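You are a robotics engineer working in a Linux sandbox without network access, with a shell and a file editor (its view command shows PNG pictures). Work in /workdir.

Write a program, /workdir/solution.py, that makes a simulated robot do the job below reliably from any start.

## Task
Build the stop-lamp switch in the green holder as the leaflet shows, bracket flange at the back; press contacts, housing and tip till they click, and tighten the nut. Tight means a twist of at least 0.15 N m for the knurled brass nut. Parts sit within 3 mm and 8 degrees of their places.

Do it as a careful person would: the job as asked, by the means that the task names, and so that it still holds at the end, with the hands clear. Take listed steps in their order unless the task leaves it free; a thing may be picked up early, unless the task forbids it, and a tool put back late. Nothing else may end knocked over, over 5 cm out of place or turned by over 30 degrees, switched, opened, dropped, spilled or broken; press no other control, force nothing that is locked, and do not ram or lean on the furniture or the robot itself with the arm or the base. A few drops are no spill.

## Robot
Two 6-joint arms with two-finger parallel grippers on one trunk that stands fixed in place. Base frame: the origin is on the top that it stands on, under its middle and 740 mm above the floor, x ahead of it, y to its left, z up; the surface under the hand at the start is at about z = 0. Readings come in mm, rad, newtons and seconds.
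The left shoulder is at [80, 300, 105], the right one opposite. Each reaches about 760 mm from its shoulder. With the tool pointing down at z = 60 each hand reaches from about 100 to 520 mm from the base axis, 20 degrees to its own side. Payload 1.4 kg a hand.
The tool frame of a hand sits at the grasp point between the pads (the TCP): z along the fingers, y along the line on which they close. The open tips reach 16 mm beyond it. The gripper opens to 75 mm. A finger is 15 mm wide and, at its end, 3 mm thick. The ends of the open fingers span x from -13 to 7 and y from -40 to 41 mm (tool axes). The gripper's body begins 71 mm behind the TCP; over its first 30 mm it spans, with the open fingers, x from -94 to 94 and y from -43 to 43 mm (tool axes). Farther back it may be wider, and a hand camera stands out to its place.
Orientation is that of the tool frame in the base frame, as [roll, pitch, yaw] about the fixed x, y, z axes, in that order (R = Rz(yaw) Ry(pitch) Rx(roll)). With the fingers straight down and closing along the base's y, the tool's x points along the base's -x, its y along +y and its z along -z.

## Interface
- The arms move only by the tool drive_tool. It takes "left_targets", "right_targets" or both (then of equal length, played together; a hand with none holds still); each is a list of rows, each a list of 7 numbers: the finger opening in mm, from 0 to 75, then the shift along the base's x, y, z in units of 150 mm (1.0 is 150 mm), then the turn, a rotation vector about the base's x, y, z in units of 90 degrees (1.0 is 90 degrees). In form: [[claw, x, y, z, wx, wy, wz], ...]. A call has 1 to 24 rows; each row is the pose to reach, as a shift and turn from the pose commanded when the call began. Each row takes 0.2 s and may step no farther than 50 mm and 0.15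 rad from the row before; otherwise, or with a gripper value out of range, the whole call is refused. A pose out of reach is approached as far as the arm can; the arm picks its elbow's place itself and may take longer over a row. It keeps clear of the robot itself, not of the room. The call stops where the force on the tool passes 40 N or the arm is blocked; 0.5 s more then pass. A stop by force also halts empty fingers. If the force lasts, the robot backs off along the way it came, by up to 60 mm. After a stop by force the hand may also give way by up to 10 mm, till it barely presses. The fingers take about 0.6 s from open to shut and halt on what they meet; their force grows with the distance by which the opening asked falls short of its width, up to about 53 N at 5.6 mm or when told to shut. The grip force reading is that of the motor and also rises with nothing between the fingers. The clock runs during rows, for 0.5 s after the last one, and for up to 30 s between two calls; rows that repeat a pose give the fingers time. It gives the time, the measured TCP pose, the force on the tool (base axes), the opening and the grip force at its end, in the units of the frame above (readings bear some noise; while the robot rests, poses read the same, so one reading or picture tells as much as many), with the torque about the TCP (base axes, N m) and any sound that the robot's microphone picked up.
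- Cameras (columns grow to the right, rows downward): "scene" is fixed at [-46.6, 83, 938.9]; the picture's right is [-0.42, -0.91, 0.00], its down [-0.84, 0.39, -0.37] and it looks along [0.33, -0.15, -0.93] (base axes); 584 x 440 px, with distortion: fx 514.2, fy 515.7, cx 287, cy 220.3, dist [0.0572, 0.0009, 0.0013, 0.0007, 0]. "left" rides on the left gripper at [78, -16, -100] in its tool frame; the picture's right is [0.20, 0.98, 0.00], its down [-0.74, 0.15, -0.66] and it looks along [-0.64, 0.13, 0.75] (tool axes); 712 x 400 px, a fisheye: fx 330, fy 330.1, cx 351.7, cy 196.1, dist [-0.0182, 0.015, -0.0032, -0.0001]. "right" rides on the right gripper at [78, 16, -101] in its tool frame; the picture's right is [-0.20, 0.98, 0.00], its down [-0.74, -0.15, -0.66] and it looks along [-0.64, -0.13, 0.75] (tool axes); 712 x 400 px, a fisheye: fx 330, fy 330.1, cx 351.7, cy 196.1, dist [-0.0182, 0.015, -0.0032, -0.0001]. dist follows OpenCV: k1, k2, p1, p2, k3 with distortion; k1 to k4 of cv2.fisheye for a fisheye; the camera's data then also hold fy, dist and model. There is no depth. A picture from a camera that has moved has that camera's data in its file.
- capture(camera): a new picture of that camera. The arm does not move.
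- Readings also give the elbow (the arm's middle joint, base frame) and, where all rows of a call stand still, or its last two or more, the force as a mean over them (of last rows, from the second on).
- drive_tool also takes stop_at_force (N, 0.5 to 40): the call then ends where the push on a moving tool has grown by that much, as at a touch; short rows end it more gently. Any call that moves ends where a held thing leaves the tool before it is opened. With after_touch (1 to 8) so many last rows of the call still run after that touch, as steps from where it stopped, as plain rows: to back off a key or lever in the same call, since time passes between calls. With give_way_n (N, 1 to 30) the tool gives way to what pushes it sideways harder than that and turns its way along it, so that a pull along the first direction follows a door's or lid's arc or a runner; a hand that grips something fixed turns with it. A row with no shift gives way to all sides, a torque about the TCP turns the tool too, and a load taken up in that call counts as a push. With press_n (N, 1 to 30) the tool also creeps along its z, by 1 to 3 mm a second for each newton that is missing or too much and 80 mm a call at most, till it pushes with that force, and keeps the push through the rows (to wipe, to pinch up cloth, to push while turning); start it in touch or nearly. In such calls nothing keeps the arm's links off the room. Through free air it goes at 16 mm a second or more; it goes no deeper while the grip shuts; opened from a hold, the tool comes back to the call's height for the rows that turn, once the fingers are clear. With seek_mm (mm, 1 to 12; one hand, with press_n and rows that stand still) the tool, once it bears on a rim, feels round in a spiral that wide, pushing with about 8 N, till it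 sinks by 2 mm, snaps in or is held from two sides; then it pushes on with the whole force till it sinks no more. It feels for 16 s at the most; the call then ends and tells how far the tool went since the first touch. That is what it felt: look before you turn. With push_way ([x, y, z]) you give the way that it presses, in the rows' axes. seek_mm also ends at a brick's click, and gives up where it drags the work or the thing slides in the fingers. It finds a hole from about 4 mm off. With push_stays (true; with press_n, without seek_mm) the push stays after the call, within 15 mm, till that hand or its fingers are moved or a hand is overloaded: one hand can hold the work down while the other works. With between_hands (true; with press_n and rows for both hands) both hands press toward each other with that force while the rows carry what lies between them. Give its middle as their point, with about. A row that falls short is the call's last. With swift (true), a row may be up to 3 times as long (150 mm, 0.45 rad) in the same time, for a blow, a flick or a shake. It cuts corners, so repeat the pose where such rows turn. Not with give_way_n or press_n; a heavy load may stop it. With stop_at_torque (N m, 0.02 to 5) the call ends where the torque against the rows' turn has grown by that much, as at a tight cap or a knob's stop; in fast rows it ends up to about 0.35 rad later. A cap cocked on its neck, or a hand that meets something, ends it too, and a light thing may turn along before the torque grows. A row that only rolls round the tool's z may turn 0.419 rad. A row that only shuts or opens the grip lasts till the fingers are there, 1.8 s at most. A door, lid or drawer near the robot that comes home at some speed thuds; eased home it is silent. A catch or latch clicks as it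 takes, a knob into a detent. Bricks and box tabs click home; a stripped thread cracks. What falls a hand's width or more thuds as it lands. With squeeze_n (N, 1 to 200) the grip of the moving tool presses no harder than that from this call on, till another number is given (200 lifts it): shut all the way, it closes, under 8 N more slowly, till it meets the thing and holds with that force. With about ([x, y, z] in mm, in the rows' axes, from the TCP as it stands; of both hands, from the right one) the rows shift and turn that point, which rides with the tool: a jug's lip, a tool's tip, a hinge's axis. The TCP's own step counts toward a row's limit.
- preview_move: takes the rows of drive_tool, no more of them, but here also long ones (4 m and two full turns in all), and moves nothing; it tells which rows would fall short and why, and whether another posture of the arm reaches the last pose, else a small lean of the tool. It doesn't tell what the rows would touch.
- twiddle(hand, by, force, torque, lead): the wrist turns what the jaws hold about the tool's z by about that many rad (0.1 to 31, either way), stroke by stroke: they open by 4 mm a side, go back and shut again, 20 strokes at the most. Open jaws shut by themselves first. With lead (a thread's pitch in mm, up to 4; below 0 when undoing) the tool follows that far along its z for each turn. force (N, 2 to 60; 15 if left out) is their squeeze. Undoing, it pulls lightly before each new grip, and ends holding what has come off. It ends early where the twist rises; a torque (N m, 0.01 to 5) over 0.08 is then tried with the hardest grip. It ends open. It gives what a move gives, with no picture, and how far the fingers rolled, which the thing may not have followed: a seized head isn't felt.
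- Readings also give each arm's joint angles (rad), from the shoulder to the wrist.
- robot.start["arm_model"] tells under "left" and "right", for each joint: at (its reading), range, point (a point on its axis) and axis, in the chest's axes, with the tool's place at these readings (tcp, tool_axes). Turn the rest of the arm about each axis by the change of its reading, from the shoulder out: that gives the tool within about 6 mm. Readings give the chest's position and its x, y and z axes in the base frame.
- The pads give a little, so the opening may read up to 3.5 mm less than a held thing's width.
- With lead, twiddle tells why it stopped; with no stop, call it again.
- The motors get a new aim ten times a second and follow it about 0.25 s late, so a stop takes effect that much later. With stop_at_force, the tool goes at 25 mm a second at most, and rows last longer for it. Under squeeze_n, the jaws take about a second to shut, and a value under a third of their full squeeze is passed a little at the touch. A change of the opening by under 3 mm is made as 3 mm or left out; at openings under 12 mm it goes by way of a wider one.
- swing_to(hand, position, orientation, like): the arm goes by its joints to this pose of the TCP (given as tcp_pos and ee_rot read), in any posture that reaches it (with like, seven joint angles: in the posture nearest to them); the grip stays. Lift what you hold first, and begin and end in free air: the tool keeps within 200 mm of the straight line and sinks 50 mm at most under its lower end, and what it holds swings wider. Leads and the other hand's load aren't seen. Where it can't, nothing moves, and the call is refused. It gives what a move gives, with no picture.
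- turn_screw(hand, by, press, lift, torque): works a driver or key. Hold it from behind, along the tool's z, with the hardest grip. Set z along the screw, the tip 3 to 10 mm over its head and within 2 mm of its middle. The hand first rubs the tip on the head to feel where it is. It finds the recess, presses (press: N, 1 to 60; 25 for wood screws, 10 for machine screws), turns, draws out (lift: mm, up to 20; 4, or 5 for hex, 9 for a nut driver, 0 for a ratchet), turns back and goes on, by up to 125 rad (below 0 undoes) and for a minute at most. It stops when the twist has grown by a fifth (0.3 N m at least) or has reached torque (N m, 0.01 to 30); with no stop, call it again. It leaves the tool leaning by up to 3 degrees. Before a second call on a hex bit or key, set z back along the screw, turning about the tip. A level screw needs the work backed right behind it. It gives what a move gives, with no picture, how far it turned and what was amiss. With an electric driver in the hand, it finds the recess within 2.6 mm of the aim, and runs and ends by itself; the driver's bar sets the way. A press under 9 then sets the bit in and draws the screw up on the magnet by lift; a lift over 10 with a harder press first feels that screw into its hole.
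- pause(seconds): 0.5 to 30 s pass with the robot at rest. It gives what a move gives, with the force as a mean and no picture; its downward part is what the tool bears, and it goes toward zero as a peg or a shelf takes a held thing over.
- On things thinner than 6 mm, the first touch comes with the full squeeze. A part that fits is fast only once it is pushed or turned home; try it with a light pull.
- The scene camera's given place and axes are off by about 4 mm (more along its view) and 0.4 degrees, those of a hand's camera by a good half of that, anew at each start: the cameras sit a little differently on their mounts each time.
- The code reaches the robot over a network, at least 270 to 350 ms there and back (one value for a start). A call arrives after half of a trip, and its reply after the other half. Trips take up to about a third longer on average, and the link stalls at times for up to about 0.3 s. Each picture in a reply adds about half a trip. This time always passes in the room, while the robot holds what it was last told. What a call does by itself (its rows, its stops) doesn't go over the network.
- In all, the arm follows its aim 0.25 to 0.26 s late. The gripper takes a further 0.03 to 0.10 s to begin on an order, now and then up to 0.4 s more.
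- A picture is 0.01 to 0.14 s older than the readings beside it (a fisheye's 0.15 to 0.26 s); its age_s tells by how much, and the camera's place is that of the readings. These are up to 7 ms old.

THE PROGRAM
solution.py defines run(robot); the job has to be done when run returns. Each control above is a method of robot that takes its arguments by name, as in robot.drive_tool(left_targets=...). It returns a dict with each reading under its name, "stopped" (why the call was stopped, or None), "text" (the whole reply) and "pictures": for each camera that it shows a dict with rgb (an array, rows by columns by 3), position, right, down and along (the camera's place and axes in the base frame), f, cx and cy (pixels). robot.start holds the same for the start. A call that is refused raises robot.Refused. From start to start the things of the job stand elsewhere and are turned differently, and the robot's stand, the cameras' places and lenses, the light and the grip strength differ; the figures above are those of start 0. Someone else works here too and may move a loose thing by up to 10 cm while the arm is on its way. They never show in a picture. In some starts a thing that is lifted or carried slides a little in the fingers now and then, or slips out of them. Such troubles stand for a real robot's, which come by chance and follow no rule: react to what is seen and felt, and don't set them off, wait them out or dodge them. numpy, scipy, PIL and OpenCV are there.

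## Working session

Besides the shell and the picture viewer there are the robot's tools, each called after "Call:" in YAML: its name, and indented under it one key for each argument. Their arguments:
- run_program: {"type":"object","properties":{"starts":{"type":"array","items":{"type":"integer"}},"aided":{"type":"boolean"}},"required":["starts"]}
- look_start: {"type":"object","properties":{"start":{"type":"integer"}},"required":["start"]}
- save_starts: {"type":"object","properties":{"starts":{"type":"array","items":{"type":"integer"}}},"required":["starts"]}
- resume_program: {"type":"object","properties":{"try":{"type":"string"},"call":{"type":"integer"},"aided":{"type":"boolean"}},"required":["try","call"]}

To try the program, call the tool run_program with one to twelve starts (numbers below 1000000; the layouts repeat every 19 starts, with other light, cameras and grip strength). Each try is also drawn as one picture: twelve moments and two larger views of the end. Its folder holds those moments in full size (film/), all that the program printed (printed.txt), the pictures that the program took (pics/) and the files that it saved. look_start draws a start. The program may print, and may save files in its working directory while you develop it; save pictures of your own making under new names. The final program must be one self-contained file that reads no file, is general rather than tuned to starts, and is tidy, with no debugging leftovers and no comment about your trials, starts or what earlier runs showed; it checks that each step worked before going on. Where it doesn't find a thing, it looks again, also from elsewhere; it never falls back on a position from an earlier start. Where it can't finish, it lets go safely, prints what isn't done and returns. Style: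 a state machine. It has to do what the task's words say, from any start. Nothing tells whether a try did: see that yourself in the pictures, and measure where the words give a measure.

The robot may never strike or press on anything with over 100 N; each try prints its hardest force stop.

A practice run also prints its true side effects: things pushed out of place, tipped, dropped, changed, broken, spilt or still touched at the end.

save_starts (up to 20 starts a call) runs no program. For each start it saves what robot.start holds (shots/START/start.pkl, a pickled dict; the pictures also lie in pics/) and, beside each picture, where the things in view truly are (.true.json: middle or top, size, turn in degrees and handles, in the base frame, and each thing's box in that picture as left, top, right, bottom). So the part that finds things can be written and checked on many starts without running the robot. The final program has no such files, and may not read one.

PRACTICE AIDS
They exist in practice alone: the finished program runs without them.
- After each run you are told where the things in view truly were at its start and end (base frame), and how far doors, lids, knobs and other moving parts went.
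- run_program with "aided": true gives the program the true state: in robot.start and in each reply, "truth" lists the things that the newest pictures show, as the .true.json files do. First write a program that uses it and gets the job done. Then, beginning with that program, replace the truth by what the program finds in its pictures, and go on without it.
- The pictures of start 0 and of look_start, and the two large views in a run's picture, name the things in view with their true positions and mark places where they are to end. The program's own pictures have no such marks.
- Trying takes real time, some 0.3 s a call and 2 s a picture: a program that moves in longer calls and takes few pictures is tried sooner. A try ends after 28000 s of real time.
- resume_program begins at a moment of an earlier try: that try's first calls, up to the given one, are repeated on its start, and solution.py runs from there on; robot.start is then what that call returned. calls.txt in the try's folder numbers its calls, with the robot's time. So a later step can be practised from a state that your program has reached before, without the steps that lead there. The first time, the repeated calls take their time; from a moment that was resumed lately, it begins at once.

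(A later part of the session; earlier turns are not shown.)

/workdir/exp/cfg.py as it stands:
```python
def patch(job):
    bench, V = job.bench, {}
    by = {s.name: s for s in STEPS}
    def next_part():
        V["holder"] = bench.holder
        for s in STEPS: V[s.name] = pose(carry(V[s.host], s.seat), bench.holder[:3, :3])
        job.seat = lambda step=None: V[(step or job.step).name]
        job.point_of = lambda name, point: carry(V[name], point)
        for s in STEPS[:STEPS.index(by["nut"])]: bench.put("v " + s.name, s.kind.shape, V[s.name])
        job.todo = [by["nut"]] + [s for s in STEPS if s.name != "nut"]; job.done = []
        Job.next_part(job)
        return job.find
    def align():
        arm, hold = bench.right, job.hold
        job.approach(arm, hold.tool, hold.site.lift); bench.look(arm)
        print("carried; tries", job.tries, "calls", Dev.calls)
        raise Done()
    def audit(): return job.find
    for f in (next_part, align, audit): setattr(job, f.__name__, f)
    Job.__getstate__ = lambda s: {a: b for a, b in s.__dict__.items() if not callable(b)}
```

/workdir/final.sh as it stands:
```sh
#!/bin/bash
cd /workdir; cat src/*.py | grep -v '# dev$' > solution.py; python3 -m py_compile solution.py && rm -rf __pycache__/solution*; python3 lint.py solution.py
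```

Call:
run_program:
  starts: [95,114,133,152,171,190]

```text
start 95: the program ran to its end; ended at 196 s after 84 calls; force stops 0; side effects: sl nut is still touched; picture: runs/044_start95/film.png
truly, at the start (base frame, mm): white terminal base middle [326.0, 42.0, 14.0], turned -48.0 degrees; steel spring middle [312.0, -24.0, 7.0], turned 172.0 degrees; yellow slider middle [349.0, -142.0, 8.0], turned -131.0 degrees; black plunger middle [297.0, -14.0, 20.0], turned -107.0 degrees; pedal bracket middle [216.0, -108.0, 2.0], turned 18.0 degrees; steel washer middle [265.0, -223.0, 6.0], turned -98.0 degrees; blue switch housing middle [300.0, -320.0, 26.0], turned 179.0 degrees; knurled brass nut middle [157.0, -307.0, 5.0], turned -72.0 degrees; red rubber tip middle [428.0, -273.0, 6.0], turned 157.0 degrees; fifth switch plunger middle [405.0, 286.0, 31.0], slid to 0.0 (shut 0.0, open 8.0); white door switch middle [402.0, 287.0, 8.0], turned -20.0 degrees; sixth switch plunger middle [406.0, 225.0, 31.0], slid to 0.0 (shut 0.0, open 8.0); third switch plunger middle [325.0, 286.0, 31.0], slid to 0.0 (shut 0.0, open 8.0); white door switch middle [402.0, 224.0, 8.0], turned 7.0 degrees; white door switch middle [322.0, 287.0, 8.0], turned -20.0 degrees; fourth switch plunger middle [326.0, 224.0, 31.0], slid to 0.0 (shut 0.0, open 8.0)
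truly, at the end (base frame, mm): white terminal base middle [326.0, 42.0, 14.0], turned -48.0 degrees; steel spring middle [312.0, -24.0, 7.0], turned 172.0 degrees; yellow slider middle [349.0, -142.0, 8.0], turned -131.0 degrees; black plunger middle [297.0, -14.0, 20.0], turned -107.0 degrees; pedal bracket middle [216.0, -108.0, 2.0], turned 18.0 degrees; steel washer middle [265.0, -223.0, 6.0], turned -98.0 degrees; brass contact middle [263.0, 97.0, 20.0], turned -90.0 degrees; brass contact middle [263.0, 59.0, 20.0], turned -90.0 degrees; blue switch housing middle [300.0, -320.0, 26.0], turned 179.0 degrees; knurled brass nut middle [317.0, -77.0, 114.0], turned 123.0 degrees; red rubber tip middle [428.0, -273.0, 6.0], turned 157.0 degrees; first switch plunger middle [246.0, 289.0, 31.0], slid to 0.0 (shut 0.0, open 8.0); white door switch middle [242.0, 289.0, 8.0], turned 13.0 degrees; third switch plunger middle [325.0, 286.0, 31.0], slid to 0.0 (shut 0.0, open 8.0); white door switch middle [322.0, 287.0, 8.0], turned -20.0 degrees; second switch plunger middle [246.0, 224.0, 31.0], slid to 0.0 (shut 0.0, open 8.0)
truly, parts that move: fifth switch plunger slides from 0 (shut) to 8 (open) mm: 0 at the start, 0 to 0 on the way, 0 at the end; sixth switch plunger slides from 0 (shut) to 8 (open) mm: 0 at the start, 0 to 0 on the way, 0 at the end; third switch plunger slides from 0 (shut) to 8 (open) mm: 0 at the start, 0 to 0 on the way, 0 at the end; fourth switch plunger slides from 0 (shut) to 8 (open) mm: 0 at the start, 0 to 0 on the way, 0 at the end; first switch plunger slides from 0 (shut) to 8 (open) mm: 0 at the start, 0 to 0 on the way, 0 at the end; second switch plunger slides from 0 (shut) to 8 (open) mm: 0 at the start, 0 to 0 on the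 way, 0 at the end
carried; tries 0 calls 84

start 114: the program ran to its end; ended at 190 s after 83 calls; force stops 0; side effects: sl nut is still touched; picture: runs/044_start114/film.png
truly, at the start (base frame, mm): white terminal base middle [326.0, 42.0, 14.0], turned -48.0 degrees; steel spring middle [312.0, -24.0, 7.0], turned 172.0 degrees; yellow slider middle [349.0, -142.0, 8.0], turned -131.0 degrees; black plunger middle [297.0, -14.0, 20.0], turned -107.0 degrees; pedal bracket middle [216.0, -108.0, 2.0], turned 18.0 degrees; steel washer middle [265.0, -223.0, 6.0], turned -98.0 degrees; blue switch housing middle [300.0, -320.0, 26.0], turned 179.0 degrees; knurled brass nut middle [157.0, -307.0, 5.0], turned -72.0 degrees; red rubber tip middle [428.0, -273.0, 6.0], turned 157.0 degrees; fifth switch plunger middle [405.0, 286.0, 31.0], slid to 0.0 (shut 0.0, open 8.0); white door switch middle [402.0, 287.0, 8.0], turned -20.0 degrees; sixth switch plunger middle [406.0, 225.0, 31.0], slid to 0.0 (shut 0.0, open 8.0); third switch plunger middle [325.0, 286.0, 31.0], slid to 0.0 (shut 0.0, open 8.0); white door switch middle [402.0, 224.0, 8.0], turned 7.0 degrees; white door switch middle [322.0, 287.0, 8.0], turned -20.0 degrees; fourth switch plunger middle [326.0, 224.0, 31.0], slid to 0.0 (shut 0.0, open 8.0)
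truly, at the end (base frame, mm): white terminal base middle [326.0, 42.0, 14.0], turned -48.0 degrees; steel spring middle [312.0, -24.0, 7.0], turned 172.0 degrees; yellow slider middle [349.0, -142.0, 8.0], turned -131.0 degrees; black plunger middle [297.0, -14.0, 20.0], turned -107.0 degrees; pedal bracket middle [216.0, -108.0, 2.0], turned 18.0 degrees; steel washer middle [265.0, -223.0, 6.0], turned -98.0 degrees; brass contact middle [263.0, 97.0, 20.0], turned -90.0 degrees; brass contact middle [263.0, 59.0, 20.0], turned -90.0 degrees; blue switch housing middle [300.0, -320.0, 26.0], turned 179.0 degrees; knurled brass nut middle [315.0, -75.0, 115.0], turned 92.0 degrees; red rubber tip middle [428.0, -273.0, 6.0], turned 157.0 degrees; first switch plunger middle [246.0, 289.0, 31.0], slid to 0.0 (shut 0.0, open 8.0); white door switch middle [242.0, 289.0, 8.0], turned 13.0 degrees; third switch plunger middle [325.0, 286.0, 31.0], slid to 0.0 (shut 0.0, open 8.0); white door switch middle [322.0, 287.0, 8.0], turned -20.0 degrees; second switch plunger middle [246.0, 224.0, 31.0], slid to 0.0 (shut 0.0, open 8.0)
truly, parts that move: fifth switch plunger slides from 0 (shut) to 8 (open) mm: 0 at the start, 0 to 0 on the way, 0 at the end; sixth switch plunger slides from 0 (shut) to 8 (open) mm: 0 at the start, 0 to 0 on the way, 0 at the end; third switch plunger slides from 0 (shut) to 8 (open) mm: 0 at the start, 0 to 0 on the way, 0 at the end; fourth switch plunger slides from 0 (shut) to 8 (open) mm: 0 at the start, 0 to 0 on the way, 0 at the end; first switch plunger slides from 0 (shut) to 8 (open) mm: 0 at the start, 0 to 0 on the way, 0 at the end; second switch plunger slides from 0 (shut) to 8 (open) mm: 0 at the start, 0 to 0 on the way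, 0 at the end
carried; tries 0 calls 83

start 133: the program ran to its end; ended at 190 s after 84 calls; force stops 0; side effects: sl nut is still touched; picture: runs/044_start133/film.png
truly, at the start (base frame, mm): white terminal base middle [326.0, 42.0, 14.0], turned -48.0 degrees; steel spring middle [312.0, -24.0, 7.0], turned 172.0 degrees; yellow slider middle [349.0, -142.0, 8.0], turned -131.0 degrees; black plunger middle [297.0, -14.0, 20.0], turned -107.0 degrees; pedal bracket middle [216.0, -108.0, 2.0], turned 18.0 degrees; steel washer middle [265.0, -223.0, 6.0], turned -98.0 degrees; blue switch housing middle [300.0, -320.0, 26.0], turned 179.0 degrees; knurled brass nut middle [157.0, -307.0, 5.0], turned -72.0 degrees; red rubber tip middle [428.0, -273.0, 6.0], turned 157.0 degrees; fifth switch plunger middle [405.0, 286.0, 31.0], slid to 0.0 (shut 0.0, open 8.0); white door switch middle [402.0, 287.0, 8.0], turned -20.0 degrees; sixth switch plunger middle [406.0, 225.0, 31.0], slid to 0.0 (shut 0.0, open 8.0); third switch plunger middle [325.0, 286.0, 31.0], slid to 0.0 (shut 0.0, open 8.0); white door switch middle [402.0, 224.0, 8.0], turned 7.0 degrees; white door switch middle [322.0, 287.0, 8.0], turned -20.0 degrees; fourth switch plunger middle [326.0, 224.0, 31.0], slid to 0.0 (shut 0.0, open 8.0)
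truly, at the end (base frame, mm): white terminal base middle [326.0, 42.0, 14.0], turned -48.0 degrees; steel spring middle [312.0, -24.0, 7.0], turned 172.0 degrees; yellow slider middle [349.0, -142.0, 8.0], turned -131.0 degrees; black plunger middle [297.0, -14.0, 20.0], turned -107.0 degrees; pedal bracket middle [216.0, -108.0, 2.0], turned 18.0 degrees; steel washer middle [265.0, -223.0, 6.0], turned -98.0 degrees; brass contact middle [263.0, 97.0, 20.0], turned -90.0 degrees; brass contact middle [263.0, 59.0, 20.0], turned -90.0 degrees; blue switch housing middle [300.0, -320.0, 26.0], turned 179.0 degrees; knurled brass nut middle [320.0, -82.0, 115.0], turned -71.0 degrees; red rubber tip middle [428.0, -273.0, 6.0], turned 157.0 degrees; first switch plunger middle [246.0, 289.0, 31.0], slid to 0.0 (shut 0.0, open 8.0); white door switch middle [242.0, 289.0, 8.0], turned 13.0 degrees; third switch plunger middle [325.0, 286.0, 31.0], slid to 0.0 (shut 0.0, open 8.0); white door switch middle [322.0, 287.0, 8.0], turned -20.0 degrees; second switch plunger middle [246.0, 224.0, 31.0], slid to 0.0 (shut 0.0, open 8.0)
truly, parts that move: fifth switch plunger slides from 0 (shut) to 8 (open) mm: 0 at the start, 0 to 0 on the way, 0 at the end; sixth switch plunger slides from 0 (shut) to 8 (open) mm: 0 at the start, 0 to 0 on the way, 0 at the end; third switch plunger slides from 0 (shut) to 8 (open) mm: 0 at the start, 0 to 0 on the way, 0 at the end; fourth switch plunger slides from 0 (shut) to 8 (open) mm: 0 at the start, 0 to 0 on the way, 0 at the end; first switch plunger slides from 0 (shut) to 8 (open) mm: 0 at the start, 0 to 0 on the way, 0 at the end; second switch plunger slides from 0 (shut) to 8 (open) mm: 0 at the start, 0 to 0 on the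 way, 0 at the end
carried; tries 0 calls 84

start 152: the program ran to its end; ended at 191 s after 83 calls; force stops 0; side effects: sl nut is still touched; picture: runs/044_start152/film.png
truly, at the start (base frame, mm): white terminal base middle [326.0, 42.0, 14.0], turned -48.0 degrees; steel spring middle [312.0, -24.0, 7.0], turned 172.0 degrees; yellow slider middle [349.0, -142.0, 8.0], turned -131.0 degrees; black plunger middle [297.0, -14.0, 20.0], turned -107.0 degrees; pedal bracket middle [216.0, -108.0, 2.0], turned 18.0 degrees; steel washer middle [265.0, -223.0, 6.0], turned -98.0 degrees; blue switch housing middle [300.0, -320.0, 26.0], turned 179.0 degrees; knurled brass nut middle [157.0, -307.0, 5.0], turned -72.0 degrees; red rubber tip middle [428.0, -273.0, 6.0], turned 157.0 degrees; fifth switch plunger middle [405.0, 286.0, 31.0], slid to 0.0 (shut 0.0, open 8.0); white door switch middle [402.0, 287.0, 8.0], turned -20.0 degrees; sixth switch plunger middle [406.0, 225.0, 31.0], slid to 0.0 (shut 0.0, open 8.0); third switch plunger middle [325.0, 286.0, 31.0], slid to 0.0 (shut 0.0, open 8.0); white door switch middle [402.0, 224.0, 8.0], turned 7.0 degrees; white door switch middle [322.0, 287.0, 8.0], turned -20.0 degrees; fourth switch plunger middle [326.0, 224.0, 31.0], slid to 0.0 (shut 0.0, open 8.0)
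truly, at the end (base frame, mm): white terminal base middle [326.0, 42.0, 14.0], turned -48.0 degrees; steel spring middle [312.0, -24.0, 7.0], turned 172.0 degrees; yellow slider middle [349.0, -142.0, 8.0], turned -131.0 degrees; black plunger middle [297.0, -14.0, 20.0], turned -107.0 degrees; pedal bracket middle [216.0, -108.0, 2.0], turned 18.0 degrees; steel washer middle [265.0, -223.0, 6.0], turned -98.0 degrees; brass contact middle [263.0, 97.0, 20.0], turned -90.0 degrees; brass contact middle [263.0, 59.0, 20.0], turned -90.0 degrees; blue switch housing middle [300.0, -320.0, 26.0], turned 179.0 degrees; knurled brass nut middle [317.0, -84.0, 117.0], turned -98.0 degrees; red rubber tip middle [428.0, -273.0, 6.0], turned 157.0 degrees; first switch plunger middle [246.0, 289.0, 31.0], slid to 0.0 (shut 0.0, open 8.0); white door switch middle [242.0, 289.0, 8.0], turned 13.0 degrees; third switch plunger middle [325.0, 286.0, 31.0], slid to 0.0 (shut 0.0, open 8.0); white door switch middle [322.0, 287.0, 8.0], turned -20.0 degrees; second switch plunger middle [246.0, 224.0, 31.0], slid to 0.0 (shut 0.0, open 8.0)
truly, parts that move: fifth switch plunger slides from 0 (shut) to 8 (open) mm: 0 at the start, 0 to 0 on the way, 0 at the end; sixth switch plunger slides from 0 (shut) to 8 (open) mm: 0 at the start, 0 to 0 on the way, 0 at the end; third switch plunger slides from 0 (shut) to 8 (open) mm: 0 at the start, 0 to 0 on the way, 0 at the end; fourth switch plunger slides from 0 (shut) to 8 (open) mm: 0 at the start, 0 to 0 on the way, 0 at the end; first switch plunger slides from 0 (shut) to 8 (open) mm: 0 at the start, 0 to 0 on the way, 0 at the end; second switch plunger slides from 0 (shut) to 8 (open) mm: 0 at the start, 0 to 0 on the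 way, 0 at the end
carried; tries 0 calls 83

start 171: the program ran to its end; ended at 186 s after 82 calls; force stops 0; side effects: sl nut is still touched; picture: runs/044_start171/film.png
truly, at the start (base frame, mm): white terminal base middle [326.0, 42.0, 14.0], turned -48.0 degrees; steel spring middle [312.0, -24.0, 7.0], turned 172.0 degrees; yellow slider middle [349.0, -142.0, 8.0], turned -131.0 degrees; black plunger middle [297.0, -14.0, 20.0], turned -107.0 degrees; pedal bracket middle [216.0, -108.0, 2.0], turned 18.0 degrees; steel washer middle [265.0, -223.0, 6.0], turned -98.0 degrees; blue switch housing middle [300.0, -320.0, 26.0], turned 179.0 degrees; knurled brass nut middle [157.0, -307.0, 5.0], turned -72.0 degrees; red rubber tip middle [428.0, -273.0, 6.0], turned 157.0 degrees; fifth switch plunger middle [405.0, 286.0, 31.0], slid to 0.0 (shut 0.0, open 8.0); white door switch middle [402.0, 287.0, 8.0], turned -20.0 degrees; sixth switch plunger middle [406.0, 225.0, 31.0], slid to 0.0 (shut 0.0, open 8.0); third switch plunger middle [325.0, 286.0, 31.0], slid to 0.0 (shut 0.0, open 8.0); white door switch middle [402.0, 224.0, 8.0], turned 7.0 degrees; white door switch middle [322.0, 287.0, 8.0], turned -20.0 degrees; fourth switch plunger middle [326.0, 224.0, 31.0], slid to 0.0 (shut 0.0, open 8.0)
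truly, at the end (base frame, mm): white terminal base middle [326.0, 42.0, 14.0], turned -48.0 degrees; steel spring middle [312.0, -24.0, 7.0], turned 172.0 degrees; yellow slider middle [349.0, -142.0, 8.0], turned -131.0 degrees; black plunger middle [297.0, -14.0, 20.0], turned -107.0 degrees; pedal bracket middle [216.0, -108.0, 2.0], turned 18.0 degrees; steel washer middle [265.0, -223.0, 6.0], turned -98.0 degrees; brass contact middle [263.0, 97.0, 20.0], turned -90.0 degrees; brass contact middle [263.0, 59.0, 20.0], turned -90.0 degrees; blue switch housing middle [300.0, -320.0, 26.0], turned 179.0 degrees; knurled brass nut middle [320.0, -84.0, 116.0], turned -71.0 degrees; red rubber tip middle [428.0, -273.0, 6.0], turned 157.0 degrees; first switch plunger middle [246.0, 289.0, 31.0], slid to 0.0 (shut 0.0, open 8.0); white door switch middle [242.0, 289.0, 8.0], turned 13.0 degrees; third switch plunger middle [325.0, 286.0, 31.0], slid to 0.0 (shut 0.0, open 8.0); white door switch middle [322.0, 287.0, 8.0], turned -20.0 degrees; second switch plunger middle [246.0, 224.0, 31.0], slid to 0.0 (shut 0.0, open 8.0)
truly, parts that move: fifth switch plunger slides from 0 (shut) to 8 (open) mm: 0 at the start, 0 to 0 on the way, 0 at the end; sixth switch plunger slides from 0 (shut) to 8 (open) mm: 0 at the start, 0 to 0 on the way, 0 at the end; third switch plunger slides from 0 (shut) to 8 (open) mm: 0 at the start, 0 to 0 on the way, 0 at the end; fourth switch plunger slides from 0 (shut) to 8 (open) mm: 0 at the start, 0 to 0 on the way, 0 at the end; first switch plunger slides from 0 (shut) to 8 (open) mm: 0 at the start, 0 to 0 on the way, 0 at the end; second switch plunger slides from 0 (shut) to 8 (open) mm: 0 at the start, 0 to 0 on the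 way, 0 at the end
carried; tries 0 calls 82

start 190: the program ran to its end; ended at 184 s after 81 calls; force stops 0; side effects: sl nut is still touched; picture: runs/044_start190/film.png
truly, at the start (base frame, mm): white terminal base middle [326.0, 42.0, 14.0], turned -48.0 degrees; steel spring middle [312.0, -24.0, 7.0], turned 172.0 degrees; yellow slider middle [349.0, -142.0, 8.0], turned -131.0 degrees; black plunger middle [297.0, -14.0, 20.0], turned -107.0 degrees; pedal bracket middle [216.0, -108.0, 2.0], turned 18.0 degrees; steel washer middle [265.0, -223.0, 6.0], turned -98.0 degrees; blue switch housing middle [300.0, -320.0, 26.0], turned 179.0 degrees; knurled brass nut middle [157.0, -307.0, 5.0], turned -72.0 degrees; red rubber tip middle [428.0, -273.0, 6.0], turned 157.0 degrees; fifth switch plunger middle [405.0, 286.0, 31.0], slid to 0.0 (shut 0.0, open 8.0); white door switch middle [402.0, 287.0, 8.0], turned -20.0 degrees; sixth switch plunger middle [406.0, 225.0, 31.0], slid to 0.0 (shut 0.0, open 8.0); third switch plunger middle [325.0, 286.0, 31.0], slid to 0.0 (shut 0.0, open 8.0); white door switch middle [402.0, 224.0, 8.0], turned 7.0 degrees; white door switch middle [322.0, 287.0, 8.0], turned -20.0 degrees; fourth switch plunger middle [326.0, 224.0, 31.0], slid to 0.0 (shut 0.0, open 8.0)
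truly, at the end (base frame, mm): white terminal base middle [326.0, 42.0, 14.0], turned -48.0 degrees; steel spring middle [312.0, -24.0, 7.0], turned 172.0 degrees; yellow slider middle [349.0, -142.0, 8.0], turned -131.0 degrees; black plunger middle [297.0, -14.0, 20.0], turned -107.0 degrees; pedal bracket middle [216.0, -108.0, 2.0], turned 18.0 degrees; steel washer middle [265.0, -223.0, 6.0], turned -98.0 degrees; brass contact middle [263.0, 97.0, 20.0], turned -90.0 degrees; brass contact middle [263.0, 59.0, 20.0], turned -90.0 degrees; blue switch housing middle [300.0, -320.0, 26.0], turned 179.0 degrees; knurled brass nut middle [319.0, -81.0, 114.0], turned -102.0 degrees; red rubber tip middle [428.0, -273.0, 6.0], turned 157.0 degrees; first switch plunger middle [246.0, 289.0, 31.0], slid to 0.0 (shut 0.0, open 8.0); white door switch middle [242.0, 289.0, 8.0], turned 13.0 degrees; third switch plunger middle [325.0, 286.0, 31.0], slid to 0.0 (shut 0.0, open 8.0); white door switch middle [322.0, 287.0, 8.0], turned -20.0 degrees; second switch plunger middle [246.0, 224.0, 31.0], slid to 0.0 (shut 0.0, open 8.0)
truly, parts that move: fifth switch plunger slides from 0 (shut) to 8 (open) mm: 0 at the start, 0 to 0 on the way, 0 at the end; sixth switch plunger slides from 0 (shut) to 8 (open) mm: 0 at the start, 0 to 0 on the way, 0 at the end; third switch plunger slides from 0 (shut) to 8 (open) mm: 0 at the start, 0 to 0 on the way, 0 at the end; fourth switch plunger slides from 0 (shut) to 8 (open) mm: 0 at the start, 0 to 0 on the way, 0 at the end; first switch plunger slides from 0 (shut) to 8 (open) mm: 0 at the start, 0 to 0 on the way, 0 at the end; second switch plunger slides from 0 (shut) to 8 (open) mm: 0 at the start, 0 to 0 on the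 way, 0 at the end
carried; tries 0 calls 81
```

```bash
cd /workdir && : > exp/cfg.py && ./final.sh; cp solution.py bak/final_15.py; wc solution.py; grep -c "STOPPED\|TROUBLE" runs/044_*/log.txt; du -sh runs/* | sort -h | tail -3; ls runs | cut -c1-3 | uniq -c | tr '\n' ' '
```

```text
unused class attr __slots__
3067 lines
  3066  18828 155195 solution.py
runs/044_start114/log.txt:0
runs/044_start133/log.txt:0
runs/044_start152/log.txt:0
runs/044_start171/log.txt:0
runs/044_start190/log.txt:0
runs/044_start95/log.txt:0
1.1G	runs/042_start103
1.1G	runs/042_start105
1.3G	runs/042_start95
      1 020       6 021       1 022       1 023       6 024       9 025       1 026       9 027       9 028       1 029       9 036       9 037       6 040       9 041      12 042       3 043       6 044 
```

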